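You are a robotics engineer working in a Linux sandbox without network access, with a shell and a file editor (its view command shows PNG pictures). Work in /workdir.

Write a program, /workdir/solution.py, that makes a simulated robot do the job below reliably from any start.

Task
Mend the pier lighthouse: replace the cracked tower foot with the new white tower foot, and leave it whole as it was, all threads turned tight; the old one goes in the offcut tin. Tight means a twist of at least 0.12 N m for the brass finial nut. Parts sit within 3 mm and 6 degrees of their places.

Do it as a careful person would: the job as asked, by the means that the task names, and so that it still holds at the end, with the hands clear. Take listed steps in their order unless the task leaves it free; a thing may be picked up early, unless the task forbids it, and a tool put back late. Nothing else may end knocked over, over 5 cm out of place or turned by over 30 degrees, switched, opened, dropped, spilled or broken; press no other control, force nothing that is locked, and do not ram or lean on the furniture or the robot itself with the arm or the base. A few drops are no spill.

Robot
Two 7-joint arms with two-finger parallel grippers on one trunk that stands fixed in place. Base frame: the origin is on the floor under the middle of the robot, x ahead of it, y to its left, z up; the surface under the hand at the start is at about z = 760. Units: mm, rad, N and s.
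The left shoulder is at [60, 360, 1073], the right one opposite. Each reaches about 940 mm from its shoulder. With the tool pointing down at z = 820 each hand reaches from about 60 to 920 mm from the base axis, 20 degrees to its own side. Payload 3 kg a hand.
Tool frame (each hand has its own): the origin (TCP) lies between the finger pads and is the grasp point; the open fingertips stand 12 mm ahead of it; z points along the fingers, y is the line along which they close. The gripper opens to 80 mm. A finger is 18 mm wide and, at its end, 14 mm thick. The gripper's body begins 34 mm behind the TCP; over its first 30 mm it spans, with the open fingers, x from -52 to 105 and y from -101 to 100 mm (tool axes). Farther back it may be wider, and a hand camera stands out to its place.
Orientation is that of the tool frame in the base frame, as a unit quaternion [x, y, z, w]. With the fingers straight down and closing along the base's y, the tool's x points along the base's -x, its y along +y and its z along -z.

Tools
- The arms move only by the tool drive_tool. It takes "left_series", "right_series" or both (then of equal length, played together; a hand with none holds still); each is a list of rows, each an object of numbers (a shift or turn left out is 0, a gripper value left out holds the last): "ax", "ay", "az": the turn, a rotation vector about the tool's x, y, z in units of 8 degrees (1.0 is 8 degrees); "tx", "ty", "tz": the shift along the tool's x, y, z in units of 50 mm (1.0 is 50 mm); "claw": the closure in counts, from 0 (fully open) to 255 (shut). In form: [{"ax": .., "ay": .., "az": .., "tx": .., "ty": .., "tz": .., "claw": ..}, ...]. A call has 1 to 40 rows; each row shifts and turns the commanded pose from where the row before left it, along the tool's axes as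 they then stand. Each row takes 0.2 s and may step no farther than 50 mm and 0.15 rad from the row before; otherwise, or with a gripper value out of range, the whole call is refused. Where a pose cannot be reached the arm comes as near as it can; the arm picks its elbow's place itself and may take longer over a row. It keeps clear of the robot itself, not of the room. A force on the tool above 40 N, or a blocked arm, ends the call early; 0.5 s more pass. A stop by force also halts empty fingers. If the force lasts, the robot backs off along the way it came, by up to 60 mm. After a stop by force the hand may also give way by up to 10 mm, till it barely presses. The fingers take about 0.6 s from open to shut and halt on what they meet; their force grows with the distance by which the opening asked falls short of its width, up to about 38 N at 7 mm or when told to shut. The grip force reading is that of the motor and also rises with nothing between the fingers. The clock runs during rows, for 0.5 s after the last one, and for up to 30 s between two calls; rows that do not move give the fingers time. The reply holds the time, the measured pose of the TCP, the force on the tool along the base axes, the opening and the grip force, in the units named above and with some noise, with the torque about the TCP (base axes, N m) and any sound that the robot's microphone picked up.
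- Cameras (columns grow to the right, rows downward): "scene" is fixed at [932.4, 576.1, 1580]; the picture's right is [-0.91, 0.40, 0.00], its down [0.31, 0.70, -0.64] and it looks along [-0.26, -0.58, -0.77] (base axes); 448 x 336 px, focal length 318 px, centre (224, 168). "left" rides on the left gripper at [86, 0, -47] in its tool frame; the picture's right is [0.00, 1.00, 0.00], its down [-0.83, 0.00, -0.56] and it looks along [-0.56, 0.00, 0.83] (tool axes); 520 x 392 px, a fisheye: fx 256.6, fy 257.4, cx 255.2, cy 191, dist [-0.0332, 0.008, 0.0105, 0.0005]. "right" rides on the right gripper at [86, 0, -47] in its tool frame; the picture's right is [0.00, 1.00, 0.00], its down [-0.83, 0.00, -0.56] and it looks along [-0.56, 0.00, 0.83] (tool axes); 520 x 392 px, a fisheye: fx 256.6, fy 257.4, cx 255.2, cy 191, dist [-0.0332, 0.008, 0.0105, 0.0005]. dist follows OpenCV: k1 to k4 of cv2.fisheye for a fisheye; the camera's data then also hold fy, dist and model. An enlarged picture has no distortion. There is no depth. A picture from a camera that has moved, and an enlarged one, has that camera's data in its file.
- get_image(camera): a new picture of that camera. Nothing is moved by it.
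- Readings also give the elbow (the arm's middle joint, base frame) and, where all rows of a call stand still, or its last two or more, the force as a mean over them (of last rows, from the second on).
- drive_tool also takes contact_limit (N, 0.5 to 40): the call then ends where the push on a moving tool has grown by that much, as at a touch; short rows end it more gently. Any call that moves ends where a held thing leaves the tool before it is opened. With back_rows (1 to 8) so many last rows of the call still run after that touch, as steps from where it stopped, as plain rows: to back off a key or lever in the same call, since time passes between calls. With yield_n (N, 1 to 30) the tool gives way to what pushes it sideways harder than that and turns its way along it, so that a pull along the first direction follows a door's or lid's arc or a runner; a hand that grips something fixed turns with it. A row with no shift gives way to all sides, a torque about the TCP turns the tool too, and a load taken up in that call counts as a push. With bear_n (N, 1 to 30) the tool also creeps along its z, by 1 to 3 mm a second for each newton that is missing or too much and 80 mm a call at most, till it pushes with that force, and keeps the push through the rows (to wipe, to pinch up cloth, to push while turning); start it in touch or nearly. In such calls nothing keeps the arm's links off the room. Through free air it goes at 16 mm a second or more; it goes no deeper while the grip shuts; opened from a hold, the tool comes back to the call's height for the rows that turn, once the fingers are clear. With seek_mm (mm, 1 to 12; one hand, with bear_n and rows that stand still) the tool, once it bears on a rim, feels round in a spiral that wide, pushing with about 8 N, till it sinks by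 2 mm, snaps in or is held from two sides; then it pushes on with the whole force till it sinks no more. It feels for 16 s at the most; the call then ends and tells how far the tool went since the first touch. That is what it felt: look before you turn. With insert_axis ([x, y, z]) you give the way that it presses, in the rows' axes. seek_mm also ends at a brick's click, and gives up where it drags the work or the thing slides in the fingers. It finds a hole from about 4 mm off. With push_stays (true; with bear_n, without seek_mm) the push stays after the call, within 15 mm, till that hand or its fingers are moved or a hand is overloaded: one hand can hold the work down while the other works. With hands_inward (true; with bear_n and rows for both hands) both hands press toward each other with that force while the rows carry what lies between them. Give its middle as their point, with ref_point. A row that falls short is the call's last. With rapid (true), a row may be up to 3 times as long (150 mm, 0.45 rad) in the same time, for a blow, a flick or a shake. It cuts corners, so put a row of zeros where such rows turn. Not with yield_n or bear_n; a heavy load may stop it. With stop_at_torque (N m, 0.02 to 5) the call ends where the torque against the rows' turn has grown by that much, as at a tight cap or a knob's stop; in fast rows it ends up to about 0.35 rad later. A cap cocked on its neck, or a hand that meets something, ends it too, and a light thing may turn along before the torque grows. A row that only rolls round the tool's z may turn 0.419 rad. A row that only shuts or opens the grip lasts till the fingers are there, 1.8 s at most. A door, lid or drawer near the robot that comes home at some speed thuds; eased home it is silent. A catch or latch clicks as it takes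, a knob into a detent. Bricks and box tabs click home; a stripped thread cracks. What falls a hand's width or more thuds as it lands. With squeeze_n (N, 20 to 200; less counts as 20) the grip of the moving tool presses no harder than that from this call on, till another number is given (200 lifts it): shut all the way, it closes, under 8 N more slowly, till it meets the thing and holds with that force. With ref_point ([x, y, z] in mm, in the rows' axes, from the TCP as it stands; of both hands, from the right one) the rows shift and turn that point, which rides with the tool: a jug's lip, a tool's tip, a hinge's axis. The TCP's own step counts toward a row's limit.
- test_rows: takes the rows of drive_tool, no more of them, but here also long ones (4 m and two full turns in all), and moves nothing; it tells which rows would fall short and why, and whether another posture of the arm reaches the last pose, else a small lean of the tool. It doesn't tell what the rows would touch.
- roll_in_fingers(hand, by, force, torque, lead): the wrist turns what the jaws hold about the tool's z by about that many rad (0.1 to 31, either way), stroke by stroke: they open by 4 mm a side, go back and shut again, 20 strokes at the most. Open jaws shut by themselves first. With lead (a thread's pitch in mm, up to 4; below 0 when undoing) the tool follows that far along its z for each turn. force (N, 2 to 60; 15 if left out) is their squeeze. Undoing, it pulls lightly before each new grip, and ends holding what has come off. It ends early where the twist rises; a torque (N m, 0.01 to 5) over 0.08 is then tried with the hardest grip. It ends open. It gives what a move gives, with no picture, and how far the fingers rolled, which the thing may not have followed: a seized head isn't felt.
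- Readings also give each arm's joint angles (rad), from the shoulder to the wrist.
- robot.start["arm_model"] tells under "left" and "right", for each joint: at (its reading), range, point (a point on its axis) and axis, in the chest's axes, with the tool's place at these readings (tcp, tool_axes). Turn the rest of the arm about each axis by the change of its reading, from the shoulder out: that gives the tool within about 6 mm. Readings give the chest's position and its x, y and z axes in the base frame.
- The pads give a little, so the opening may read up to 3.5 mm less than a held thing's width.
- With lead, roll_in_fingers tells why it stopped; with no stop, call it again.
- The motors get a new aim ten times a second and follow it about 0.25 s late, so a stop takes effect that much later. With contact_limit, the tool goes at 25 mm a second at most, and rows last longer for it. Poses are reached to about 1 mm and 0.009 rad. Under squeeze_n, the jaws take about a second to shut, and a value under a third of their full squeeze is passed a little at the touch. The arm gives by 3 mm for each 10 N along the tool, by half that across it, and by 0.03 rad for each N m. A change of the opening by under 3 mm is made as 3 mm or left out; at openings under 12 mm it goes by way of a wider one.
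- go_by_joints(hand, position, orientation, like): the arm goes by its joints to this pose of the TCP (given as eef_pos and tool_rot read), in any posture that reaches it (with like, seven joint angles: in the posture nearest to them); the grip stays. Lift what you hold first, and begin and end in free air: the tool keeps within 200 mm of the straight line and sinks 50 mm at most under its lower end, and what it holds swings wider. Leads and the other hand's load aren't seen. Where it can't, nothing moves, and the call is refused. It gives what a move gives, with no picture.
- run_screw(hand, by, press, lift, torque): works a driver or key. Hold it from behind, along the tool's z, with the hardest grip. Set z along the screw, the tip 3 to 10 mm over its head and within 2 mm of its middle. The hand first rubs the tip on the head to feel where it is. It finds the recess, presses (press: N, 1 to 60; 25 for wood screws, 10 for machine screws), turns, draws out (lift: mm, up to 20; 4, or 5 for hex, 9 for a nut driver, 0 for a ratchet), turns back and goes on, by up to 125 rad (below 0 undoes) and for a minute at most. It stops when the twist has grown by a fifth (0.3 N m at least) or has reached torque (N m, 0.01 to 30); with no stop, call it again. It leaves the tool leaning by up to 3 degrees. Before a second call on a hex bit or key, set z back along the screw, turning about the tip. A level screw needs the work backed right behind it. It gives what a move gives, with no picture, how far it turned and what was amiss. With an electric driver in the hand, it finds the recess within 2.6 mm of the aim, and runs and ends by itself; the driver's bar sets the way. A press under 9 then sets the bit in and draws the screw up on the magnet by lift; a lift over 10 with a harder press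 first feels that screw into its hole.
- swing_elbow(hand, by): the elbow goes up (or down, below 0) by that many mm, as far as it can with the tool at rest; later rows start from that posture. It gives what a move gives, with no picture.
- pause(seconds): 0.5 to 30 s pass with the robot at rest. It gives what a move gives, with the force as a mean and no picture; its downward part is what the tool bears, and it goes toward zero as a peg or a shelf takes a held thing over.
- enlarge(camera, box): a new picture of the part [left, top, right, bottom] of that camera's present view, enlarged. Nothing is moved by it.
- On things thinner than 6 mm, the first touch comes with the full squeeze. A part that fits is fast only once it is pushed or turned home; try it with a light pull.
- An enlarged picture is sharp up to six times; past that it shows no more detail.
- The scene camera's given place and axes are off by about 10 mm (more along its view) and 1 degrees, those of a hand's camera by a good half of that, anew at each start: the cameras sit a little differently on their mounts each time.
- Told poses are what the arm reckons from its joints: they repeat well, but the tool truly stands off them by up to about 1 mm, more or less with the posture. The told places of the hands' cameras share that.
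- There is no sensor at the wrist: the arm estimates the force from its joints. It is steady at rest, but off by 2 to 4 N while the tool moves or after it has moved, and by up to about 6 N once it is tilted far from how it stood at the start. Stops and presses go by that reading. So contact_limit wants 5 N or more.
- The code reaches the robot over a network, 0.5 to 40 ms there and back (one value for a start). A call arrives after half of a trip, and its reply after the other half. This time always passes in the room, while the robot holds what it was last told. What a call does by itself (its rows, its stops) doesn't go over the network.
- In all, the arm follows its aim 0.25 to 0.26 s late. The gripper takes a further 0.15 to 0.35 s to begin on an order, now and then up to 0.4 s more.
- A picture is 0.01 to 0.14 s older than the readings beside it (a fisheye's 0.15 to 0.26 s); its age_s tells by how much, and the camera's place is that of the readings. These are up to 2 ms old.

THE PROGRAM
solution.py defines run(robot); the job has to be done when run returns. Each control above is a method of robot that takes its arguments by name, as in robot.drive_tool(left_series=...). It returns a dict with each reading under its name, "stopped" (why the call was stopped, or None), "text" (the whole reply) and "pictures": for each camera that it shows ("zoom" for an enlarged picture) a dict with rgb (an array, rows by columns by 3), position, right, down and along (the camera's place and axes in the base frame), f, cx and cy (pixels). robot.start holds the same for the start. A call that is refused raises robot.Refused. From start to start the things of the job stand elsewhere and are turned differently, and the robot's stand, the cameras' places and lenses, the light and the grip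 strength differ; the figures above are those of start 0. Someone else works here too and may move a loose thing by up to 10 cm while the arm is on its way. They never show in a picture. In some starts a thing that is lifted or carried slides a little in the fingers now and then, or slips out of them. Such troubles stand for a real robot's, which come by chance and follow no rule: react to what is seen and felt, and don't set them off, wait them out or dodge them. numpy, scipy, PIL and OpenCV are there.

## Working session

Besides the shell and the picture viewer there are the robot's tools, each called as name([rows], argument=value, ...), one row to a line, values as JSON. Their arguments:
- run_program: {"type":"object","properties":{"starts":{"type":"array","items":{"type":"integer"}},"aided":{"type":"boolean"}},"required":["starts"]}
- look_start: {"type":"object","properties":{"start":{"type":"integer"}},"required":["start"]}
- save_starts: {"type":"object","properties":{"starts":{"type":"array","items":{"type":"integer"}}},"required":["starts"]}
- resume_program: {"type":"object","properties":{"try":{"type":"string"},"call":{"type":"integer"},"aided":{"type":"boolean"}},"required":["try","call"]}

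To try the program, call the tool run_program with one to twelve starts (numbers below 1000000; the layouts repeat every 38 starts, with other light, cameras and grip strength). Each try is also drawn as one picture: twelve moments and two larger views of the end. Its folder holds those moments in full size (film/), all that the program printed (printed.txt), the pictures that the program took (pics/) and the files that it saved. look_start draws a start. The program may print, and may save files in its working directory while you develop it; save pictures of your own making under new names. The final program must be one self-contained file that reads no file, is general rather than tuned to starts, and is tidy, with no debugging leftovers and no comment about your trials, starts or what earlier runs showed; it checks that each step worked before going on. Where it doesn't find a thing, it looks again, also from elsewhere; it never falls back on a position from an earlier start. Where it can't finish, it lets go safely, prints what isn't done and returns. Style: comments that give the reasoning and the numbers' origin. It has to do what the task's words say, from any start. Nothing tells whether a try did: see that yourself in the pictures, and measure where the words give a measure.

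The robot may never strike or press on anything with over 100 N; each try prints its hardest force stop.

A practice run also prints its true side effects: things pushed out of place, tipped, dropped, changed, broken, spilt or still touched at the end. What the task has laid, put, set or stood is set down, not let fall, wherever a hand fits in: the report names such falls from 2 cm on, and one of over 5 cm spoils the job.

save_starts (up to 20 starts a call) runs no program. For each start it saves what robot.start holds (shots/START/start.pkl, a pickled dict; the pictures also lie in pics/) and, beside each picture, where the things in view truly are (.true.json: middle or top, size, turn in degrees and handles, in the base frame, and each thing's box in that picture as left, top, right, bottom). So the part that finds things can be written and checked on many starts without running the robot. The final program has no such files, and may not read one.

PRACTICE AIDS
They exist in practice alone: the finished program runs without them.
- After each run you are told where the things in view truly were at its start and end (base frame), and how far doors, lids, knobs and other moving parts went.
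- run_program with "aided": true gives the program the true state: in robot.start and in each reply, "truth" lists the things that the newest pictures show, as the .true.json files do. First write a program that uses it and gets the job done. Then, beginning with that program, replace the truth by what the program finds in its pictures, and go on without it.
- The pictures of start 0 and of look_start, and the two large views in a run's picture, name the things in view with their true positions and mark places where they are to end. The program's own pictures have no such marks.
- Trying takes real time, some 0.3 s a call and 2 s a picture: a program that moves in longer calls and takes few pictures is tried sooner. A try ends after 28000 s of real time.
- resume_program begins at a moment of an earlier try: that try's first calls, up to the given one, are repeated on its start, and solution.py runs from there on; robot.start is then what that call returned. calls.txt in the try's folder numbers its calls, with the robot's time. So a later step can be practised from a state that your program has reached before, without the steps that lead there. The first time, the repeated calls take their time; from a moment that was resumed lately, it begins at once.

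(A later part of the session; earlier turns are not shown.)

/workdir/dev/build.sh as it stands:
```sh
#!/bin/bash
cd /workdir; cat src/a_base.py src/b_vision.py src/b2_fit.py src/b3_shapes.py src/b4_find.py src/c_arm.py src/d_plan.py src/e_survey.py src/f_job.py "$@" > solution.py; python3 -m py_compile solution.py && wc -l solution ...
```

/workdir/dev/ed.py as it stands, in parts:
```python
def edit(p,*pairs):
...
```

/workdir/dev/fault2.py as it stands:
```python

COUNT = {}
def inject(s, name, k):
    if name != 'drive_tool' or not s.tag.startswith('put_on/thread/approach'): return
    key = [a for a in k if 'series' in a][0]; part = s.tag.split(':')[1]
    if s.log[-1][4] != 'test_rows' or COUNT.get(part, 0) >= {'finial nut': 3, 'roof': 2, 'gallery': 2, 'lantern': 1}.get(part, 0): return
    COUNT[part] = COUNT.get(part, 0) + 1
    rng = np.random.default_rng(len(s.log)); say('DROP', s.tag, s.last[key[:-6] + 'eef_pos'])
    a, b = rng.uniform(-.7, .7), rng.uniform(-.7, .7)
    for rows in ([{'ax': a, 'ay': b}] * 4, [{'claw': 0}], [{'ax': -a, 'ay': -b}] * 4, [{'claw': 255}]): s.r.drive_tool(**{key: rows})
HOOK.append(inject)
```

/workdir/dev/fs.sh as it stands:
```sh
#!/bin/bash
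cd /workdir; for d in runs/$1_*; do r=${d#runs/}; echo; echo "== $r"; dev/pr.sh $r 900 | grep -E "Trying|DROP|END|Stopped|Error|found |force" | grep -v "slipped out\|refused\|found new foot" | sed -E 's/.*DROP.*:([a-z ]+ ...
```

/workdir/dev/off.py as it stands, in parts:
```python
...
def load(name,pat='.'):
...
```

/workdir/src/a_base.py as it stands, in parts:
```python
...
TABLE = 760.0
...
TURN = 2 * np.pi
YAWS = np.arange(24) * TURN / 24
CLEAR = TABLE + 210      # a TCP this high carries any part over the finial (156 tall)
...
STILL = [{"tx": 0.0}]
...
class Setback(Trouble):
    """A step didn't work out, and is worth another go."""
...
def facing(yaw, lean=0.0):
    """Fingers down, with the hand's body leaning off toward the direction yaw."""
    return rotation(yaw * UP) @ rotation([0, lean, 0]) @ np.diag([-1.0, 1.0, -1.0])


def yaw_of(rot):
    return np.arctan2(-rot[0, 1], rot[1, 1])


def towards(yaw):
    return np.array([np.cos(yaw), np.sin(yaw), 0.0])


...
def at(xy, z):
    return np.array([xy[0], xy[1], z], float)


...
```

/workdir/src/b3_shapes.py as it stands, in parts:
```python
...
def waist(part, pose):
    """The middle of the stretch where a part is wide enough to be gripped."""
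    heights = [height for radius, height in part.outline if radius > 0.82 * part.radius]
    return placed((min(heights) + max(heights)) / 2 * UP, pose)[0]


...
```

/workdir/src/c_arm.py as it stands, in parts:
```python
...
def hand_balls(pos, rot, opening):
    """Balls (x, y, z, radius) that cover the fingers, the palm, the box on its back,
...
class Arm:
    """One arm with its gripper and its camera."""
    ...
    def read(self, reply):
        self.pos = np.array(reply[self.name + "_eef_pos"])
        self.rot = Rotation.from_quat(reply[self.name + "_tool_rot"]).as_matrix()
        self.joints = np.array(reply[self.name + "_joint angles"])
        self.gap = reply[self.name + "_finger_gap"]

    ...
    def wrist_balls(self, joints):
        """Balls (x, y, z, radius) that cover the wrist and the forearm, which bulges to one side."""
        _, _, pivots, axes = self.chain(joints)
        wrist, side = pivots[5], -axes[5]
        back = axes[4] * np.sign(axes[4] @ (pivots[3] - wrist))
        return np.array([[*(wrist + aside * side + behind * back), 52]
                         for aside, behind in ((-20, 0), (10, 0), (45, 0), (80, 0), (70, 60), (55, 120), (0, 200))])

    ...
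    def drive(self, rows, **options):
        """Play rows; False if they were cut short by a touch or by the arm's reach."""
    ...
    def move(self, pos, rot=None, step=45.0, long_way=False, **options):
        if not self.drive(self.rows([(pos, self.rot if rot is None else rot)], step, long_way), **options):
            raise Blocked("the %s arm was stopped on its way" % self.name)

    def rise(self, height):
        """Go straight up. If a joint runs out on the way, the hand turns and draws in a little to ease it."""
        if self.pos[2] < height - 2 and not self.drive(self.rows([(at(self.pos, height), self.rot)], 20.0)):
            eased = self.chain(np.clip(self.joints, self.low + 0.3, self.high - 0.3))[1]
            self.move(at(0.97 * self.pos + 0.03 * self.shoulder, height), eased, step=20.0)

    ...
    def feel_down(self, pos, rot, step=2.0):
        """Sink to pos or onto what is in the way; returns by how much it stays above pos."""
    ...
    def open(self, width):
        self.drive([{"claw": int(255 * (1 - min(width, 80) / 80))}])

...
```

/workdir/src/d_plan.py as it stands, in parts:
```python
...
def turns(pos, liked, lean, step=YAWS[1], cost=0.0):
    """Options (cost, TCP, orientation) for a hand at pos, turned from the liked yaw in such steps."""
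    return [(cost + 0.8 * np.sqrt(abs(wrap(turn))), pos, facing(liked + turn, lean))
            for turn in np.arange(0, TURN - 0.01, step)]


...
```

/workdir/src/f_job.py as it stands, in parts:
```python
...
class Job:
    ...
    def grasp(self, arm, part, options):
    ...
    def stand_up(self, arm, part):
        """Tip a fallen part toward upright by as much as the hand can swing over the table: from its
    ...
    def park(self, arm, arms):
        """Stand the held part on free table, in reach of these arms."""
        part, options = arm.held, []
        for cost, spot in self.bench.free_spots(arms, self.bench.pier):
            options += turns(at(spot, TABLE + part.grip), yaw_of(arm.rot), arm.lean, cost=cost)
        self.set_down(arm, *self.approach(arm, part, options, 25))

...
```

```bash
cd /workdir && dev/fs.sh 033 | head -70; cat dev/spy.py dev/w.py | head -120; cat dev/pr.sh
```

```text
== 033_start3008
274 415.7 found cracked foot on rod [ 696.  -73.  782. -102.    0.] 
DROP gallery: [737,-258 t0|0] 
DROP gallery: [719,-285 t180|180] GONE [511,-307 t0|0] 
DROP lantern: Stopped: the lantern is nowhere to be seen. Not done: put on the , put on the roof, put on the finial nut, set the pier straight, take the hands away. 

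== 033_start3013

DROP gallery: [693,-199 t180|180] GONE [445,136 t0|0] 
DROP gallery: [442,134 t0|0] gallery has slid in the fingers. 
DROP lantern: [384,22 t0|0] 
DROP roof: [460,-211 t0|0] 
DROP roof: [458,-205 t0|0] GONE [460,-120 t0|0] 
DROP finial nut: [490,-70 t0|0] 
DROP finial nut: [467,-197 t90|90] up [480,0 t0|0] 
DROP finial nut: [485,-16 t0|0] 1109 1590.5 END 90/-92 pier [ 0. -1.] -1.0 mod [1, 8, 0] 

== 033_start3019

DROP gallery: [788,-92 t0|0] 
DROP gallery: [792,-81 t180|180] GONE [662,-109 t0|0] 
DROP lantern: [814,-377 t90|90] up [679,-97 t0|0] GONE [674,-366 t0|0] 
DROP roof: [678,-339 t0|0] 
DROP roof: [720,-341 t0|0] 
DROP finial nut: [710,-315 t134|134] GONE [807,-73 t134|133] Stopped: the right hand can't reach the place of the finial nut. Not done: put on the , set the pier straight, take the hands away. 

== 033_start3020
GONE 
DROP gallery: [494,45 t180|180] GONE [736,-252 t0|0] 
DROP gallery: [752,-244 t180|180] GONE [493,157 t0|0] 
DROP lantern: [649,-251 t0|0] 
DROP roof: [502,-182 t0|0] 
DROP roof: [502,-184 t0|0] 
DROP finial nut: [515,-137 t0|0] 
DROP finial nut: [449,-241 t134|134] GONE [495,26 t134|134] GONE [498,26 t134|134] GONE [496,26 t134|134] GONE [559,6 t134|134] Trying again: something is in the way of the fingers at the finial nut. [559,5 t134|134] Trying again: something is in the way of the fingers at the finial nut. [559,6 t134|134] GONE [517,23 t134|134] GONE Stopped: the step kept going wrong. Not done: put on the finial nut, set the pier stra

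== 033_start3021

DROP gallery: [333,-154 t0|0] 
DROP gallery: [326,-130 t0|0] 
DROP lantern: [698,-306 t90|90] up [422,117 t0|0] 
DROP roof: [578,-123 t0|0] 
DROP roof: [599,-104 t180|180] GONE [445,124 t180|180] GONE [441,111 t180|180] GONE [443,106 t180|180] GONE [438,107 t180|180] GONE [434,-161 t180|180] GONE [420,108 t180|180] GONE [405,-134 t180|180] GONE Stopped: the step kept going wrong. Not done: put on the roof, put on the , set the pier straight, take the hands away. 

== 033_start3022

DROP gallery: [477,-296 t0|0] 
DROP gallery: [489,-251 t0|0] GONE [608,-318 t0|0] 
DROP lantern: [693,-260 t90|90] up [562,45 t0|0] 
DROP roof: [725,-244 t180|180] GONE [532,57 t180|180] GONE [574,64 t180|180] GONE [747,-371 t180|180] GONE [386,35 t180|180] GONE [745,-332 t180|180] GONE [547,57 t180|180] GONE [743,-357 t180|180] GONE [662,-286 t180|180] GONE Stopped: the step kept going wrong. Not done: put on the roof, put on the , set the pier straight, take the hands away. 

== 033_start3023

DROP gallery: [422,-354 t0|0] 
DROP gallery: [422,-334 t0|0] 
DROP lantern: [685,-240 t0|0] 
DROP roof: [422,-259 t180|180] GONE [580,-9 t180|180] GONE [433,120 t180|180] GONE [608,-102 t180|180] GONE [429,118 t180|180] GONE [533,1 t180|180] GONE [659,-116 t180|180] GONE [654,-74 t180|180] GONE [558,-43 t180|180] GONE Stopped: the step kept going wrong. Not done: put on the roof, put on the , set the pier straight, take the hands away. 

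== 033_start3024

DROP gallery: [434,83 t0|0] 
DROP gallery: [456,100 t0|0] 
DROP lantern: [401,-109 t180|0] GONE [733,-7 t90|90] up [683,-202 t0|0] 
DROP roof: [405,-210 t0|0] 
DROP roof: [402,-209 t90|90] up [680,-201 t0|0] 
DROP finial nut: [282,-298 t134|0] GONE [283,-288 t0|0] finial nut had to be brought into the open. 
DROP finial nut: [704,-146 t134|134] GONE [689,-32 t134|134] GONE [441,2 t134|134] GONE [748,-154 t134|134] GONE [426,-13 t134|134] up [411,7 t0|0] 
DROP finial nut: Stopped: the step kept going wrong. Not done: put on the finial nut, set the pier straight, take the hands away. 


import pickle, time, traceback, sys, functools
np.set_printoptions(precision=2, suppress=True, linewidth=200)
NAMES = {OLD_FOOT: 'cracked tower foot', NEW_FOOT: 'white tower foot', TOWER_TOP: 'red tower top', GALLERY: 'black gallery', LANTERN: 'yellow lantern', ROOF: 'green roof', NUT: 'brass finial nut'}
HOOK = []
class Spy:
    def __init__(s, robot):
        s.r = robot; s.start = robot.start; s.Refused = robot.Refused; s.log = []; s.truth = {}; s.last = robot.start; s.note('start', {}, robot.start)
    def note(s, name, k, rep):
        if 'left_eef_pos' in rep: s.last = rep
        f = sys._getframe(); tag = []; part = ''
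        while f:
            if isinstance(f.f_locals.get('self'), (Job, Eyes)):
                tag.append(f.f_code.co_name); part = getattr(f.f_locals.get('part'), 'name', part)
            f = f.f_back
        s.tag = '/'.join(tag[::-1][1:]) + ':' + part
        for t in rep.get('truth') or []:
            n = t['name'] + ('' if 'centre' in t else '_top'); o = s.truth.get(n)
            if o and n in [*NAMES.values(), 'model pier', 'offcut tin']:
                c = np.array(t['centre'])
                if 'put_back' not in s.tag and norm(c - o['centre']) > 6 and min(norm(c - s.last[h + '_eef_pos']) for h in ('left', 'right')) > 25: print('  ** JUMP', len(s.log), s.tag, n, o['centre'], c, t.get('tilt'))
            s.truth[n] = t
        s.log.append((s.tag, {a: b for a, b in rep.items() if a != 'truth'}, {a: b for a, b in s.last.items() if a not in ('pictures', 'text', 'truth', 'arm_model')}, dict(s.truth), name, {a: (len(b) if 'series' in a else b) for a, b in k.items()}))
        if rep.get('heard') or name == 'go_by_joints' or (rep.get('stopped') and k.get('contact_limit') != 9 and name != 'roll_in_fingers'): print('  !', len(s.log) - 1, s.tag, name, rep.get('heard'), str(rep.get('stopped'))[:100])
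        return rep
    def __getattr__(s, name):
        def f(**k):
            for h in HOOK: h(s, name, k)
            try: return s.note(name, k, getattr(s.r, name)(**k))
            except s.Refused as e: print('  ! refused', name, e, k.get('position')); raise
        return f
def say(*a): print('%3d %5.1f' % (len(SPY.log) - 1, SPY.last['time']), *a)
def tru(n):
    t = SPY.truth.get(NAMES.get(n, n)); return np.array([*t['centre'][:2], t['foot_top_z'][0], t['yaw'], t['tilt']]) if t else np.zeros(5)
def deg(p): return p * [1, 1, 1, 57.3, 57.3]
def after(cls, name, show):
    old = getattr(cls, name)
    def new(*a, **k):
        r = old(*a, **k); show(r, *a, **k); return r
    setattr(cls, name, new)
FITS = []
_fit, _held = fit, held_pose
def fit(*a, **k):
    r = _fit(*a, **k); FITS.append((len(SPY.log) - 1, sys._getframe(1).f_code.co_name, SPY.tag, *r))
    if FITS[-1][1] in ('find_part', 'find_oblong', 'discard', 'unscrew') or (FITS[-1][1] != 'held_pose' and r[1] < 0.4): say('  fit', FITS[-1][1], deg(r[0]).round(), '%.2f' % r[1])
    return r
def held_pose(view, part):
    p, sc = r = _held(view, part); say('held', part.name, (placed(part.grip * UP, p)[0] - view.pos) @ facing(p[3]), 'tilt %.1f (%d) score %.2f' % (p[4] * 57.3, tru(part)[4], sc)); return r
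after(Eyes, 'calibrate_on', lambda r, s, v, *a: say('calibrated', v.arm.name, v.arm.mount, deg(r)))
after(Eyes, 'survey', lambda r, s, *a: say('survey', deg(s.bench.pier) - tru('model pier'), deg(s.bench.tin) - tru('offcut tin')))
after(Eyes, 'find_part', lambda r, s, p, n: say('found', p.name, deg(s.bench.places[p]).round() if p in s.bench.places else 'on rod', tru(p)))
after(Job, 'approach', lambda r, s, arm, p, *a: say('at', SPY.tag, r[0].round(), round(yaw_of(r[1]) * 57.3), 'j4 %.2f' % arm.joints[3]))

after(Job, 'put_on', lambda r, s, p: say('ON', p.name, (tru(p) - tru('model pier') - [0, 0, p.seat, 0, 0]), 'mod %.0f' % wrap((tru(p) - tru('model pier'))[3], np.degrees(p.repeat)), 'pier', deg(s.bench.pier).round()))
_run = run
def run(robot):
    global SPY
    out = sys.stdout; sys.stdout = open('out.txt', 'w', buffering=1); SPY = Spy(robot); t = time.process_time()
    try: _run(SPY)
    except Exception: print(traceback.format_exc()[-1200:])
    finally: say('cpu', time.process_time() - t); pickle.dump(SPY.log, open('log.pkl', 'wb')); pickle.dump(FITS, open('fits.pkl', 'wb')); sys.stdout = out

def _rel(): return '%d/%d' % (wrap(tru(NUT)[3] - tru('model pier')[3], 360), tru('model pier')[3])
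after(Arm, 'wind', lambda r, s, *a: print('w[%s%s]' % (_rel(), ' T' if r else SPY.last['stopped'] or ''), end=' '))
after(Job, 'withdraw', lambda r, s: say('END', _rel(), 'pier', tru('model pier')[:2] - SPY.log[0][3]['model pier']['centre'][:2], tru('model pier')[3] - SPY.log[0][3]['model pier']['yaw'], 'mod', [round(wrap((tru(p) - tru('model pier'))[3], np.degrees(p.repeat))) for p in (NEW_FOOT, GALLERY, LANTERN)]))
#!/bin/bash
cat /workdir/runs/$1/printed.txt /workdir/runs/$1/out.txt 2>/dev/null | grep -v '^$' | cut -c1-${2:-200}
```

```bash
cd /workdir && dev/pr.sh 033_start3021 170 | grep -n -A22 "DROP.*roof" | tail -48; dev/pr.sh 033_start3020 170 | grep -A26 "DROP.*nut" | tail -27; python3 - <<'E'
import pickle
L=pickle.load(open('runs/033_start3021/log.pkl','rb'))
print(L[-1][3]['green roof']); print(L[-1][3]['brass finial nut']); print(L[0][3]['green roof'])
L=pickle.load(open('runs/033_start3020/log.pkl','rb'))
print(L[-1][3]['brass finial nut'])
E
```

```text
125:669 935.3 DROP put_on/thread/approach:roof [580.3, -121.0, 970.2]
126-  ** JUMP 670 put_on/thread/approach:roof green roof [579.0, -121.0, 963.0] [ 578. -122.  767.] 0
127-Trying again: the roof slipped out of the fingers.
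128-678 951.8   fit find_oblong [471. -34. 760. -73.   0.] 0.49
129-686 958.9   fit height_on_rod [469. -34. 891.   0.   0.] -0.01
130-688 959.7   fit find_part [ 578. -123.  760.   -1.    0.] 0.65
131-688 959.7 found roof [ 578. -123.  760.   -1.    0.] [ 578. -122.  760.  -82.    0.]
132-692 972.8 at put_on/take/pick/grasp/approach:roof [ 578. -123.  776.] 0 j4 1.35
133:700 981.9 DROP put_on/thread/approach:roof [578.8, -122.0, 969.9]
134-  ** JUMP 701 put_on/thread/approach:roof green roof [578.0, -122.0, 963.0] [ 599. -104.  768.] 180
135-Trying again: the roof slipped out of the fingers.
136-709 998.2   fit find_oblong [471. -34. 760. -73.   0.] 0.50
137-717 1005.1   fit height_on_rod [468. -34. 892.   0.   0.] 0.01
138-719 1005.9   fit find_part [ 599. -104.  775.    2.  180.] 0.67
139-719 1005.9 found roof [ 599. -104.  775.    2.  180.] [ 599. -104.  760.  -31.  180.]
140-724 1020.7 at put_on/take/pick/stand_up/grasp/approach:roof [ 599. -104.  775.] -178 j4 1.61
141-734 1039.9 at put_on/take/pick/stand_up/park/approach:roof [420. 120. 776.] -178 j4 2.20
142-  ** JUMP 738 put_on/take/pick/stand_up/park/set_down:roof green roof [428.0, 121.0, 776.0] [445. 124. 768.] 180
143-741 1048.3   fit watch_part [425. 118. 760.   0.   0.] -0.02
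144-Trying again: the roof wasn't where it had been.
145-751 1062.7   fit find_oblong [471. -34. 760. -73.   0.] 0.51
146-759 1070.3   fit find_part [445. 124. 775.  -0. 180.] 0.75
147-759 1070.3 found roof [445. 124. 775.  -0. 180.] [445. 124. 760. -41. 180.]
148-763 1085.1 at put_on/take/pick/stand_up/grasp/approach:roof [445. 124. 775.] 180 j4 1.61
149-775 1107.2 at put_on/take/pick/stand_up/park/approach:roof [420. 120. 776.] 149 j4 1.92
150-782 1115.6   fit watch_part [426. 112. 760.   0.   0.] -0.06
151-Trying again: the roof wasn't where it had been.
152-791 1129.1   fit find_oblong [471. -35. 760. -73.   0.] 0.51
153-799 1136.5   fit find_part [441. 111. 775.  -0. 180.] 0.76
154-799 1136.5 found roof [441. 111. 775.  -0. 180.] [440. 112. 760. -68. 180.]
155-803 1151.4 at put_on/take/pick/stand_up/grasp/approach:roof [441. 111. 775.] 180 j4 1.66
728 1067.9 DROP put_on/thread/approach:finial nut [515.0, -137.3, 969.6]
  ** JUMP 729 put_on/thread/approach:finial nut brass finial nut [515.0, -137.0, 967.0] [ 448. -247.  768.] 134
Trying again: the finial nut slipped out of the fingers.
737 1085.7   fit find_oblong [ 640.  -91.  760. -104.    0.] 0.64
745 1092.8   fit height_on_rod [639. -92. 891.   0.   0.] -0.06
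747 1093.6   fit find_part [ 449. -241.  775.  259.  134.] 0.60
747 1093.6 found finial nut [ 449. -241.  775.  259.  134.] [ 448. -247.  752.  102.  134.]
751 1105.7 at put_on/take/pick/stand_up/grasp/approach:finial nut [ 449. -245.  775.] 79 j4 2.66
753 1106.4   fit watch_part [ 450. -240.  775.  258.  132.] 0.39
761 1125.4 at put_on/take/pick/stand_up/park/approach:finial nut [500.  40. 774.] 79 j4 1.22
768 1133.9   fit watch_part [496.  41. 762.   0.   0.] 0.04
Trying again: the finial nut wasn't where it had been.
777 1147.6   fit find_oblong [ 640.  -91.  760. -104.    0.] 0.64
785 1155.4   fit find_part [495.  26. 775. 256. 134.] 0.57
785 1155.4 found finial nut [495.  26. 775. 256. 134.] [494.  20. 753.  85. 134.]
789 1167.5 at put_on/take/pick/stand_up/grasp/approach:finial nut [494.  22. 775.] 76 j4 2.31
799 1185.9 at put_on/take/pick/stand_up/park/approach:finial nut [500.  40. 774.] 77 j4 1.22
806 1194.6   fit watch_part [497.  40. 759.   0.   0.] 0.04
Trying again: the finial nut wasn't where it had been.
815 1208.3   fit find_oblong [ 639.  -91.  760. -104.    0.] 0.63
823 1216.1   fit find_part [498.  26. 775. 253. 134.] 0.52
823 1216.1 found finial nut [498.  26. 775. 253. 134.] [496.  19. 752.  95. 134.]
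827 1228.0 at put_on/take/pick/stand_up/grasp/approach:finial nut [496.  21. 775.] 73 j4 2.30
829 1228.7   fit watch_part [498.  26. 775. 254. 132.] 0.38
837 1246.3 at put_on/take/pick/stand_up/park/approach:finial nut [500.  40. 774.] 73 j4 1.19
844 1254.8   fit watch_part [496.  39. 761.   0.   0.] 0.06
Trying again: the finial nut wasn't where it had been.
{'name': 'green roof', 'centre': [357.0, -98.0, 768.0], 'size': [34.0, 34.0, 15.0], 'yaw': -64.0, 'tilt': 180, 'foot_top_z': [760.0, 775.0]}
{'name': 'brass finial nut', 'centre': [340.0, 21.0, 770.0], 'size': [20.0, 20.0, 20.0], 'yaw': 24.0, 'tilt': 0, 'foot_top_z': [760.0, 780.0]}
{'name': 'green roof', 'centre': [473.0, -31.0, 888.0], 'size': [34.0, 34.0, 15.0], 'yaw': -75.0, 'tilt': 0, 'foot_top_z': [881.0, 896.0]}
{'name': 'brass finial nut', 'centre': [497.0, 29.0, 770.0], 'size': [20.0, 20.0, 20.0], 'yaw': 150.0, 'tilt': 90, 'foot_top_z': [757.0, 783.0]}
```

```bash
cd /workdir && grep -nE " 10(0[5-9]|[1-4][0-9])\." runs/033_start3021/calls.txt | cut -c1-200; grep -E " (109[3-9]|11[0-3][0-9])\." runs/033_start3020/calls.txt | cut -c1-200;  python3 - <<'E'
import pickle
for r,a,b,n in (('3021',719,742,'green roof'),('3020',747,769,'brass finial nut')):
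    L=pickle.load(open('runs/033_start%s/log.pkl'%r,'rb'))
    for i in range(a,b):
        l=L[i]; t=l[3][n]; print(i,l[4],l[2]['time'],l[2]['right_eef_pos'],l[2]['right_finger_gap'],l[2]['right_ft_force'],t['centre'],t['tilt'],str(l[1].get('stopped'))[:30])
E
```

```text
736:736 1005.1 s drive_tool
737:737 1005.1 s enlarge
738:738 1005.9 s drive_tool
739:739 1005.9 s enlarge
740:740 1009.0 s drive_tool
741:741 1009.1 s test_rows
742:742 1009.1 s test_rows
743:743 1014.2 s drive_tool
744:744 1020.7 s drive_tool
745:745 1021.4 s drive_tool
746:746 1021.4 s enlarge
747:747 1022.5 s drive_tool
748:748 1023.4 s drive_tool
749:749 1025.1 s drive_tool
750:750 1026.7 s drive_tool
751:751 1029.6 s drive_tool
752:752 1029.6 s test_rows
753:753 1032.7 s drive_tool
754:754 1039.9 s drive_tool
755:755 1043.4 s drive_tool
756:756 1044.1 s drive_tool
757:757 1045.5 s drive_tool
758:758 1046.4 s drive_tool
759:759 1047.6 s drive_tool
760:760 1048.3 s drive_tool
761:761 1048.3 s enlarge
762:762 1049.3 s drive_tool
774 1093.6 s drive_tool
775 1093.6 s enlarge
776 1096.4 s drive_tool
777 1096.5 s test_rows
778 1099.2 s drive_tool
779 1105.7 s drive_tool
780 1106.4 s drive_tool
781 1106.4 s enlarge
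782 1107.6 s drive_tool
783 1108.4 s drive_tool
784 1110.3 s drive_tool
785 1111.4 s drive_tool
786 1114.2 s drive_tool
787 1114.2 s test_rows
788 1117.2 s drive_tool
789 1125.4 s drive_tool
790 1128.9 s drive_tool
791 1129.6 s drive_tool
792 1131.0 s drive_tool
793 1132.0 s drive_tool
794 1133.2 s drive_tool
795 1133.9 s drive_tool
796 1133.9 s enlarge
797 1135.0 s drive_tool
798 1137.1 s drive_tool
799 1137.1 s test_rows
719 enlarge 1005.9 [415.9, -33.3, 1030.0] 79.5 [-0.4, -1.8, 0.6] [599.0, -104.0, 768.0] 180 None
720 drive_tool 1009.0 [415.9, -33.3, 1030.0] 70.6 [-0.4, -1.8, 0.7] [599.0, -104.0, 768.0] 180 None
721 test_rows 1009.0 [415.9, -33.3, 1030.0] 70.6 [-0.4, -1.8, 0.7] [599.0, -104.0, 768.0] 180 None
722 test_rows 1009.0 [415.9, -33.3, 1030.0] 70.6 [-0.4, -1.8, 0.7] [599.0, -104.0, 768.0] 180 None
723 drive_tool 1014.2 [599.3, -103.5, 970.3] 70.6 [0.7, -2.2, 1.7] [599.0, -104.0, 768.0] 180 None
724 drive_tool 1020.7 [599.5, -103.9, 820.3] 70.6 [-0.6, -1.0, 0.4] [599.0, -104.0, 768.0] 180 None
725 drive_tool 1021.4 [599.5, -103.8, 820.4] 70.6 [-0.6, -0.8, 0.3] [599.0, -104.0, 768.0] 180 None
726 enlarge 1021.4 [599.5, -103.8, 820.4] 70.6 [-0.6, -0.8, 0.3] [599.0, -104.0, 768.0] 180 None
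727 drive_tool 1022.5 [599.4, -103.9, 820.3] 46.5 [0.7, -1.6, 0.2] [599.0, -104.0, 768.0] 180 None
728 drive_tool 1023.4 [598.9, -104.7, 804.4] 46.5 [-0.7, -2.4, 2.6] [599.0, -104.0, 768.0] 180 None
729 drive_tool 1025.1 [598.1, -104.0, 775.7] 46.5 [-1.0, -3.2, 1.3] [599.0, -104.0, 768.0] 180 None
730 drive_tool 1026.7 [598.1, -104.0, 775.6] 32.5 [-0.8, -3.1, 1.2] [599.0, -103.0, 768.0] 180 None
731 drive_tool 1029.6 [597.1, -104.1, 969.6] 32.5 [1.4, -2.8, 0.6] [598.0, -104.0, 962.0] 180 None
732 test_rows 1029.6 [597.1, -104.1, 969.6] 32.5 [1.4, -2.8, 0.6] [598.0, -104.0, 962.0] 180 None
733 drive_tool 1032.7 [419.8, 119.5, 969.4] 32.5 [-3.4, -2.5, -0.4] [428.0, 120.0, 967.0] 108 None
734 drive_tool 1039.9 [421.3, 118.5, 800.2] 32.5 [-2.1, -1.0, -0.1] [429.0, 120.0, 798.0] 108 None
735 drive_tool 1043.4 [419.5, 120.8, 778.1] 32.5 [-2.5, -1.4, 0.6] [427.0, 122.0, 776.0] 108 stopped in row 15 (right hand)
736 drive_tool 1044.1 [419.5, 120.9, 780.1] 32.5 [-2.5, -1.4, -0.4] [427.0, 122.0, 778.0] 108 None
737 drive_tool 1045.5 [419.9, 120.2, 778.1] 32.5 [-2.7, -2.2, 1.7] [428.0, 121.0, 776.0] 108 stopped in row 4 (right hand):
738 drive_tool 1046.4 [419.9, 120.2, 778.1] 42.6 [-2.9, -2.3, 1.1] [445.0, 124.0, 768.0] 180 None
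739 drive_tool 1047.6 [419.7, 120.1, 820.2] 42.6 [-2.9, -1.5, 0.0] [445.0, 124.0, 768.0] 180 None
740 drive_tool 1048.3 [419.9, 120.1, 819.9] 42.6 [-2.6, -0.9, 0.0] [445.0, 124.0, 768.0] 180 None
741 enlarge 1048.3 [419.9, 120.1, 819.9] 42.6 [-2.6, -0.9, 0.0] [445.0, 124.0, 768.0] 180 None
747 enlarge 1093.6 [548.6, -89.8, 1029.9] 80.1 [-0.3, -0.5, -1.8] [448.0, -247.0, 768.0] 134 None
748 drive_tool 1096.4 [548.6, -89.8, 1029.9] 69.9 [-0.3, -0.3, -1.8] [448.0, -247.0, 768.0] 134 None
749 test_rows 1096.4 [548.6, -89.8, 1029.9] 69.9 [-0.3, -0.3, -1.8] [448.0, -247.0, 768.0] 134 None
750 drive_tool 1099.2 [448.5, -244.7, 970.6] 69.9 [-1.2, 0.5, -0.3] [448.0, -247.0, 768.0] 134 None
751 drive_tool 1105.7 [447.5, -246.1, 819.5] 69.9 [-0.2, -0.5, 0.3] [448.0, -247.0, 768.0] 134 None
752 drive_tool 1106.4 [447.5, -246.0, 819.6] 69.9 [-0.1, -0.6, 0.2] [448.0, -247.0, 768.0] 134 None
753 enlarge 1106.4 [447.5, -246.0, 819.6] 69.9 [-0.1, -0.6, 0.2] [448.0, -247.0, 768.0] 134 None
754 drive_tool 1107.6 [447.5, -246.0, 819.6] 33.0 [-0.1, -0.5, 0.3] [448.0, -247.0, 768.0] 134 None
755 drive_tool 1108.4 [449.3, -244.7, 805.1] 33.0 [2.0, -0.1, -1.0] [448.0, -247.0, 768.0] 134 None
756 drive_tool 1110.3 [448.2, -243.7, 775.9] 33.0 [1.7, -1.3, -1.5] [448.0, -247.0, 768.0] 134 None
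757 drive_tool 1111.4 [448.2, -243.7, 775.8] 18.7 [1.7, -1.2, -1.6] [447.0, -247.0, 768.0] 133 None
758 drive_tool 1114.2 [448.8, -244.7, 969.5] 18.7 [0.7, -2.3, -2.3] [448.0, -247.0, 962.0] 133 None
759 test_rows 1114.2 [448.8, -244.7, 969.5] 18.7 [0.7, -2.3, -2.3] [448.0, -247.0, 962.0] 133 None
760 drive_tool 1117.2 [500.9, 38.6, 970.2] 18.7 [-0.3, -1.9, 0.4] [499.0, 30.0, 970.0] 62 None
761 drive_tool 1125.4 [499.0, 41.4, 798.5] 18.7 [0.1, -3.7, -0.2] [497.0, 33.0, 799.0] 61 None
762 drive_tool 1128.9 [500.5, 41.4, 775.0] 18.7 [-1.9, -2.9, 0.8] [499.0, 33.0, 775.0] 61 stopped in row 15 (right hand)
763 drive_tool 1129.6 [500.4, 41.1, 776.7] 18.7 [-1.2, -1.4, -0.1] [499.0, 33.0, 777.0] 61 None
764 drive_tool 1131.0 [500.8, 40.6, 775.1] 18.7 [-2.0, -1.3, 1.7] [499.0, 32.0, 775.0] 62 stopped in row 4 (right hand):
765 drive_tool 1132.0 [500.8, 40.6, 775.1] 28.9 [-2.1, -1.1, 1.9] [494.0, 20.0, 768.0] 134 None
766 drive_tool 1133.2 [500.2, 40.0, 818.5] 28.9 [-0.9, -1.9, -1.3] [494.0, 20.0, 768.0] 134 None
767 drive_tool 1133.9 [500.1, 40.2, 818.4] 28.9 [-1.0, -2.0, -1.2] [494.0, 20.0, 768.0] 134 None
768 enlarge 1133.9 [500.1, 40.2, 818.4] 28.9 [-1.0, -2.0, -1.2] [494.0, 20.0, 768.0] 134 None
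```

```bash
cd /workdir && cat > dev/x_roll.py <<'E'

def run(robot):
    last = {}
    class R:
        start = robot.start; Refused = robot.Refused
        def __getattr__(s, n):
            def f(**k):
                r = getattr(robot, n)(**k); last.update(r); return r
            return f
    import pickle
    st = dict(robot.start)
    print([k for k in st])
    class A(Arm):
        def __init__(s, robot, name):
            s.robot, s.name, s.held = robot, name, None; s.read(robot.start)
    arm = A(R(), 'right')
    name, width = ('green roof', 34) if arm.gap > 25 else ('brass finial nut', 20)
    def show(w):
        t = [t for t in last.get('truth', []) if t['name'] == name]
        print(w, arm.pos.round(1), arm.gap, last['right_grasp_force'], last['right_ft_force'], t and (t[0]['centre'], t[0]['tilt']), last['stopped'])
    arm.drive(STILL); show('start')
    way = towards(yaw_of(arm.rot)) * np.sign(arm.rot[2, 0]); z = arm.pos[2]; rot = arm.rot
    for label, pre in (('full', lambda: None), ('20N', lambda: arm.drive([{'claw': 255}], squeeze_n=20)), ('loose', lambda: arm.open(width - 2.5))):
        arm.move(at(arm.pos, z), rot); pre(); show(label)
        p = arm.pos
        for i in range(4):
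            arm.move(at(p, z - 3) + way * 4 * i, rot, step=2.0); show('  %d' % i)
    arm.open(width + 10); show('open')
E
dev/build.sh dev/x_roll.py
```

```text
1396 solution.py
```

resume_program(try="033_start3021", call=757, aided=true)

```text
start 3021: the program ran to its end; ended at 1064 s after 19 calls; force stops 0; side effects: none; picture: runs/034_start3021/film.png
truly, at the start (base frame, mm): model pier middle [473.0, -31.0, 832.0], turned -75.0 degrees; white tower foot middle [540.0, 4.0, 778.0], turned -88.0 degrees; red tower top middle [473.0, -31.0, 833.0], turned -75.0 degrees; black gallery middle [473.0, -31.0, 856.0], turned -75.0 degrees; yellow lantern middle [473.0, -31.0, 869.0], turned -75.0 degrees; green roof middle [473.0, -31.0, 888.0], turned -75.0 degrees; brass finial nut middle [473.0, -31.0, 906.0], turned -75.0 degrees; cracked tower foot middle [473.0, -31.0, 800.0], turned -75.0 degrees; offcut tin top [600.0, -560.0, 761.0], turned -90.0 degrees; cork sanding block middle [540.0, -400.0, 772.0], turned -82.0 degrees; tiny jet middle [540.0, -228.0, 764.0], turned -90.0 degrees; spare runner middle [540.0, -230.0, 762.0], turned -90.0 degrees; frigate hull middle [530.0, 190.0, 769.0], turned -93.0 degrees; dusting brush middle [515.0, -570.0, 776.0], turned -87.0 degrees
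truly, at the end (base frame, mm): model pier middle [471.0, -33.0, 832.0], turned -73.0 degrees; white tower foot middle [471.0, -34.0, 800.0], turned -14.0 degrees; red tower top middle [471.0, -34.0, 833.0], turned -148.0 degrees; black gallery middle [471.0, -33.0, 856.0], turned -67.0 degrees; yellow lantern middle [471.0, -34.0, 869.0], turned -73.0 degrees; green roof middle [425.0, 120.0, 768.0], turned -32.0 degrees; brass finial nut middle [340.0, 21.0, 770.0], turned 24.0 degrees; cracked tower foot middle [600.0, -559.0, 782.0], turned -79.0 degrees; offcut tin top [600.0, -560.0, 761.0], turned -90.0 degrees; frigate hull middle [530.0, 190.0, 769.0], turned -93.0 degrees; middle table drawer middle [417.0, -30.0, 654.0], slid to 0.0 (shut 0.0, open 310.0); destroyer hull middle [600.0, 200.0, 769.0], turned -78.0 degrees; tug hull middle [685.0, 200.0, 770.0], turned -85.0 degrees; blue detail brush middle [555.0, 419.0, 763.0], turned -93.0 degrees; left table drawer middle [417.0, 477.0, 654.0], slid to 0.0 (shut 0.0, open 310.0); red paint brush middle [595.0, 429.0, 763.0], turned -86.0 degrees
truly, parts that move: kitchen scale tare button slides from 0 (shut) to 2 (open) mm: -0 at the start, -0 to -0 on the way, -0 at the end; middle table drawer slides from 0 (shut) to 310 (open) mm: 0 at the start, 0 to 0 on the way, 0 at the end; right table drawer slides from 0 (shut) to 310 (open) mm: 0 at the start, 0 to 0 on the way, 0 at the end; booklet cover turns from 0 (shut) to 180 (open) degrees: -0 at the start, -0 to -0 on the way, -0 at the end; left table drawer slides from 0 (shut) to 310 (open) mm: 0 at the start, 0 to 0 on the way, 0 at the end; dial turns from 0 (shut) to 355 (open) degrees: 0 at the start, 0 to 0 on the way, 0 at the end
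['stopped', 'text', 'time', 'left_eef_pos', 'left_tool_rot', 'left_ft_force', 'left_ft_torque', 'left_finger_gap', 'left_grasp_force', 'left_joint angles', 'left_elbow', 'right_eef_pos', 'right_tool_rot', 'right_ft_force', 'right_ft_torque', 'right_finger_gap', 'right_grasp_force', 'right_joint angles', 'right_elbow', "right joints allow a turn about the tool's z of", 'chest position', 'chest axes', 'stopped in row 4 (right hand)', 'truth', 'pictures', 'arm_model']
start [419.8 120.  778. ] 32.5 40.2 [-3.2, -2.3, 1.7] ([428.0, 121.0, 776.0], 108) None
full [419.9 120.  778. ] 32.5 40.1 [-3.0, -2.3, 1.7] ([428.0, 121.0, 776.0], 108) None
  0 [419.9 120.  777.9] 32.5 39.5 [-3.1, -3.4, 8.8] ([428.0, 121.0, 776.0], 108) None
  1 [418.6 120.2 777.8] 32.5 40.2 [3.4, -1.8, 14.2] ([427.0, 121.0, 776.0], 107) None
  2 [412.1 120.2 776.2] 32.5 40.0 [3.7, -1.1, 16.4] ([421.0, 121.0, 777.0], 90) None
  3 [408.7 119.5 776.4] 32.5 40.2 [5.3, 1.3, 19.4] ([417.0, 120.0, 777.0], 88) None
20N [406.7 119.5 776.5] 32.8 20.7 [2.3, -0.9, 14.7] ([416.0, 120.0, 777.0], 88) None
  0 [406.2 119.5 776.3] 32.8 20.8 [0.8, -1.1, 20.0] ([415.0, 120.0, 777.0], 87) None
  1 [403.7 118.6 775. ] 32.8 21.0 [3.1, -4.5, 20.3] ([413.0, 120.0, 777.0], 84) None
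  2 [400.5 118.8 774.7] 32.8 20.8 [7.5, -3.4, 19.7] ([410.0, 120.0, 778.0], 80) None
  3 [394.1 119.3 774.6] 32.8 21.8 [7.2, -2.2, 18.5] ([404.0, 120.0, 778.0], 80) None
loose [393.5 119.4 774.8] 33.0 8.8 [-1.3, -2.0, 0.3] ([403.0, 120.0, 778.0], 80) None
  0 [392.5 119.5 774.9] 33.0 8.7 [1.8, -2.7, 8.5] ([402.0, 120.0, 778.0], 80) None
  1 [389.1 119.4 774.7] 33.0 9.2 [1.4, -2.3, 8.2] ([398.0, 120.0, 778.0], 80) None
  2 [385.3 118.9 774.8] 33.0 9.2 [-2.4, -2.1, 8.5] ([395.0, 120.0, 778.0], 80) None
  3 [382.  118.8 774.8] 33.0 9.0 [1.1, -0.2, 8.9] ([391.0, 120.0, 778.0], 79) None
open [381.8 118.7 774.8] 44.2 0.0 [-2.9, -0.2, 0.0] ([425.0, 120.0, 768.0], 180) None
```

```bash
cd /workdir && cat > dev/x_lean.py <<'E'

def run(robot):
    arm = Arm(robot, 'right')
    arm.open(34); arm.rise(CLEAR); yaw = np.radians(-178); p = np.array([420., 120, CLEAR])
    arm.move(p, facing(yaw, 0))
    for lean in (0, -24, -30, -34, -38, -42, -46, 48, 54, 58, 62, 66, 70):
        rot = facing(yaw, np.radians(lean))
        arm.move(at(p, TABLE + 70), rot)
        arm.feel_down(at(p, TABLE), rot)
        b = hand_balls(arm.pos, arm.rot, 34); h = b[:, 2] - b[:, 3] - TABLE; w = arm.wrist_balls(arm.joints)
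        print(lean, round(np.degrees(np.arcsin(arm.rot[2, 0])), 1), round(arm.pos[2] - TABLE, 1), 'ball', h[4:].argmin() + 4 - len(h), h[4:].min().round(1), 'wrist', (w[:, 2] - w[:, 3]).min().round() - TABLE, flush=True)
        arm.move(at(p, TABLE + 70), rot)
E
dev/build.sh dev/x_lean.py
```

```text
1380 solution.py
```

resume_program(try="033_start3021", call=744, aided=false)

```text
start 3021: the program ran to its end; ended at 1154 s after 68 calls; force stops 0; side effects: none; picture: runs/035_start3021/film.png
truly, at the start (base frame, mm): model pier middle [473.0, -31.0, 832.0], turned -75.0 degrees; white tower foot middle [540.0, 4.0, 778.0], turned -88.0 degrees; red tower top middle [473.0, -31.0, 833.0], turned -75.0 degrees; black gallery middle [473.0, -31.0, 856.0], turned -75.0 degrees; yellow lantern middle [473.0, -31.0, 869.0], turned -75.0 degrees; green roof middle [473.0, -31.0, 888.0], turned -75.0 degrees; brass finial nut middle [473.0, -31.0, 906.0], turned -75.0 degrees; cracked tower foot middle [473.0, -31.0, 800.0], turned -75.0 degrees; offcut tin top [600.0, -560.0, 761.0], turned -90.0 degrees; cork sanding block middle [540.0, -400.0, 772.0], turned -82.0 degrees; tiny jet middle [540.0, -228.0, 764.0], turned -90.0 degrees; spare runner middle [540.0, -230.0, 762.0], turned -90.0 degrees; frigate hull middle [530.0, 190.0, 769.0], turned -93.0 degrees; dusting brush middle [515.0, -570.0, 776.0], turned -87.0 degrees
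truly, at the end (base frame, mm): model pier middle [471.0, -33.0, 832.0], turned -73.0 degrees; white tower foot middle [471.0, -34.0, 800.0], turned -14.0 degrees; red tower top middle [471.0, -34.0, 833.0], turned -148.0 degrees; black gallery middle [471.0, -33.0, 856.0], turned -67.0 degrees; yellow lantern middle [471.0, -34.0, 869.0], turned -73.0 degrees; green roof middle [599.0, -104.0, 768.0], turned -31.0 degrees; brass finial nut middle [340.0, 21.0, 770.0], turned 24.0 degrees; cracked tower foot middle [600.0, -559.0, 782.0], turned -79.0 degrees; offcut tin top [600.0, -560.0, 761.0], turned -90.0 degrees; frigate hull middle [542.0, 193.0, 769.0], turned -95.0 degrees; destroyer hull middle [600.0, 200.0, 769.0], turned -78.0 degrees; middle table drawer middle [417.0, -30.0, 654.0], slid to 0.0 (shut 0.0, open 310.0); tug hull middle [685.0, 200.0, 770.0], turned -85.0 degrees; blue detail brush middle [555.0, 419.0, 763.0], turned -93.0 degrees; red paint brush middle [595.0, 429.0, 763.0], turned -86.0 degrees; kitchen scale tare button middle [684.0, 375.0, 779.0], slid to -0.0 (shut 0.0, open 2.0)
truly, parts that move: kitchen scale tare button slides from 0 (shut) to 2 (open) mm: -0 at the start, -0 to -0 on the way, -0 at the end; middle table drawer slides from 0 (shut) to 310 (open) mm: 0 at the start, 0 to 0 on the way, 0 at the end; right table drawer slides from 0 (shut) to 310 (open) mm: 0 at the start, 0 to 0 on the way, 0 at the end; booklet cover turns from 0 (shut) to 180 (open) degrees: -0 at the start, -0 to -0 on the way, -0 at the end; left table drawer slides from 0 (shut) to 310 (open) mm: 0 at the start, 0 to 0 on the way, 0 at the end; dial turns from 0 (shut) to 355 (open) degrees: 0 at the start, 0 to 0 on the way, 0 at the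 end
0 0.0 12.1 ball -52 45.1 wrist 168.0
-24 -24.0 14.5 ball -4 12.1 wrist 180.0
-30 -29.8 18.3 ball -4 4.4 wrist 180.0
-34 -33.6 25.4 ball -4 3.8 wrist 183.0
-38 -37.6 32.8 ball -4 3.1 wrist 185.0
-42 -41.9 40.7 ball -4 2.3 wrist 186.0
-46 -46.1 48.3 ball -4 1.7 wrist 186.0
48 48.1 15.0 ball -8 7.7 wrist 37.0
54 54.1 15.8 ball -8 1.2 wrist 37.0
58 57.8 20.1 ball -6 1.1 wrist 34.0
62 62.1 26.0 ball -6 1.9 wrist 30.0
66 66.0 29.3 ball -8 0.6 wrist 61.0
70 70.2 33.8 ball -6 0.3 wrist 93.0
```

```bash
cd /workdir/dev && python3 - <<'E'
from ed import edit
edit('f_job', (('    def stand_up(self, arm, part):', '        raise Setback("the %s had to be stood up" % part.name)\n'),
'''    def stand_up(self, arm, part):
        """Tip a fallen part by a swing of the hand: from its head onto its side, or from its side so far that
        it rights itself. With the TCP 18 mm high, the hand's back clears the table up to a lean of 54 degrees
        and its camera down to -27. Taken 5 mm short of its middle, the part ends lower, which gives 7 more."""
        pose, options = self.bench.places[part], []
        middle, step = waist(part, pose), YAWS[1] if pose[4] > 2.8 else TURN
        for lean, cost in ((54, 0), (-27, 0), (30, 4), (-5, 4)):
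            ways = turns(at(middle, max(middle[2], TABLE + 18)), pose[3] + np.pi * (lean < 0), np.radians(lean), step)
            options += [(cost, pos + 5 * np.sign(lean) * towards(yaw_of(rot)), rot) for _, pos, rot in ways]
        self.grasp(arm, part, options)
        swing = pose[4] - np.radians(92 if pose[4] > 2 else 12)
        arm.lean = np.clip(arm.lean - np.sign(arm.lean) * swing, *np.radians([-34, 61]))
        self.park(arm, [arm])
        del self.bench.places[part]
        raise Setback("the %s had to be stood up" % part.name)
'''))
E
cd /workdir; sed -n '/def stand_up/,/def park/p' src/f_job.py; cat dev/ed.py
```

```text
    def stand_up(self, arm, part):
        """Tip a fallen part by a swing of the hand: from its head onto its side, or from its side so far that
        it rights itself. With the TCP 18 mm high, the hand's back clears the table up to a lean of 54 degrees
        and its camera down to -27. Taken 5 mm short of its middle, the part ends lower, which gives 7 more."""
        pose, options = self.bench.places[part], []
        middle, step = waist(part, pose), YAWS[1] if pose[4] > 2.8 else TURN
        for lean, cost in ((54, 0), (-27, 0), (30, 4), (-5, 4)):
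            ways = turns(at(middle, max(middle[2], TABLE + 18)), pose[3] + np.pi * (lean < 0), np.radians(lean), step)
            options += [(cost, pos + 5 * np.sign(lean) * towards(yaw_of(rot)), rot) for _, pos, rot in ways]
        self.grasp(arm, part, options)
        swing = pose[4] - np.radians(92 if pose[4] > 2 else 12)
        arm.lean = np.clip(arm.lean - np.sign(arm.lean) * swing, *np.radians([-34, 61]))
        self.park(arm, [arm])
        del self.bench.places[part]
        raise Setback("the %s had to be stood up" % part.name)
        raise Setback("the %s had to be stood up" % part.name)

    def park(self, arm, arms):
def edit(p,*pairs):
    p='/workdir/src/'+p+'.py'; s=open(p).read()
    for a,b in pairs:
        if isinstance(a,tuple):
            i=s.index(a[0]); j=s.index(a[1],i) if a[1] else len(s); s=s[:i]+b+s[j:]
        else:
            assert s.count(a)==1,(p,a,s.count(a)); s=s.replace(a,b)
    open(p,'w').write(s)
```

```bash
cd /workdir/dev && python3 - <<'E'
from ed import edit
l='        raise Setback("the %s had to be stood up" % part.name)\n'
edit('f_job', (l+l, l), ('for _ in range(10):', 'for _ in range(15):'))
E
cd /workdir; sed -i "s/{'finial nut': 3, 'roof': 2, 'gallery': 2, 'lantern': 1}/{'finial nut': 3, 'roof': 3, 'gallery': 1}/" dev/fault2.py; dev/build.sh dev/spy.py dev/w.py dev/fault2.py
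```

```text
1449 solution.py
```

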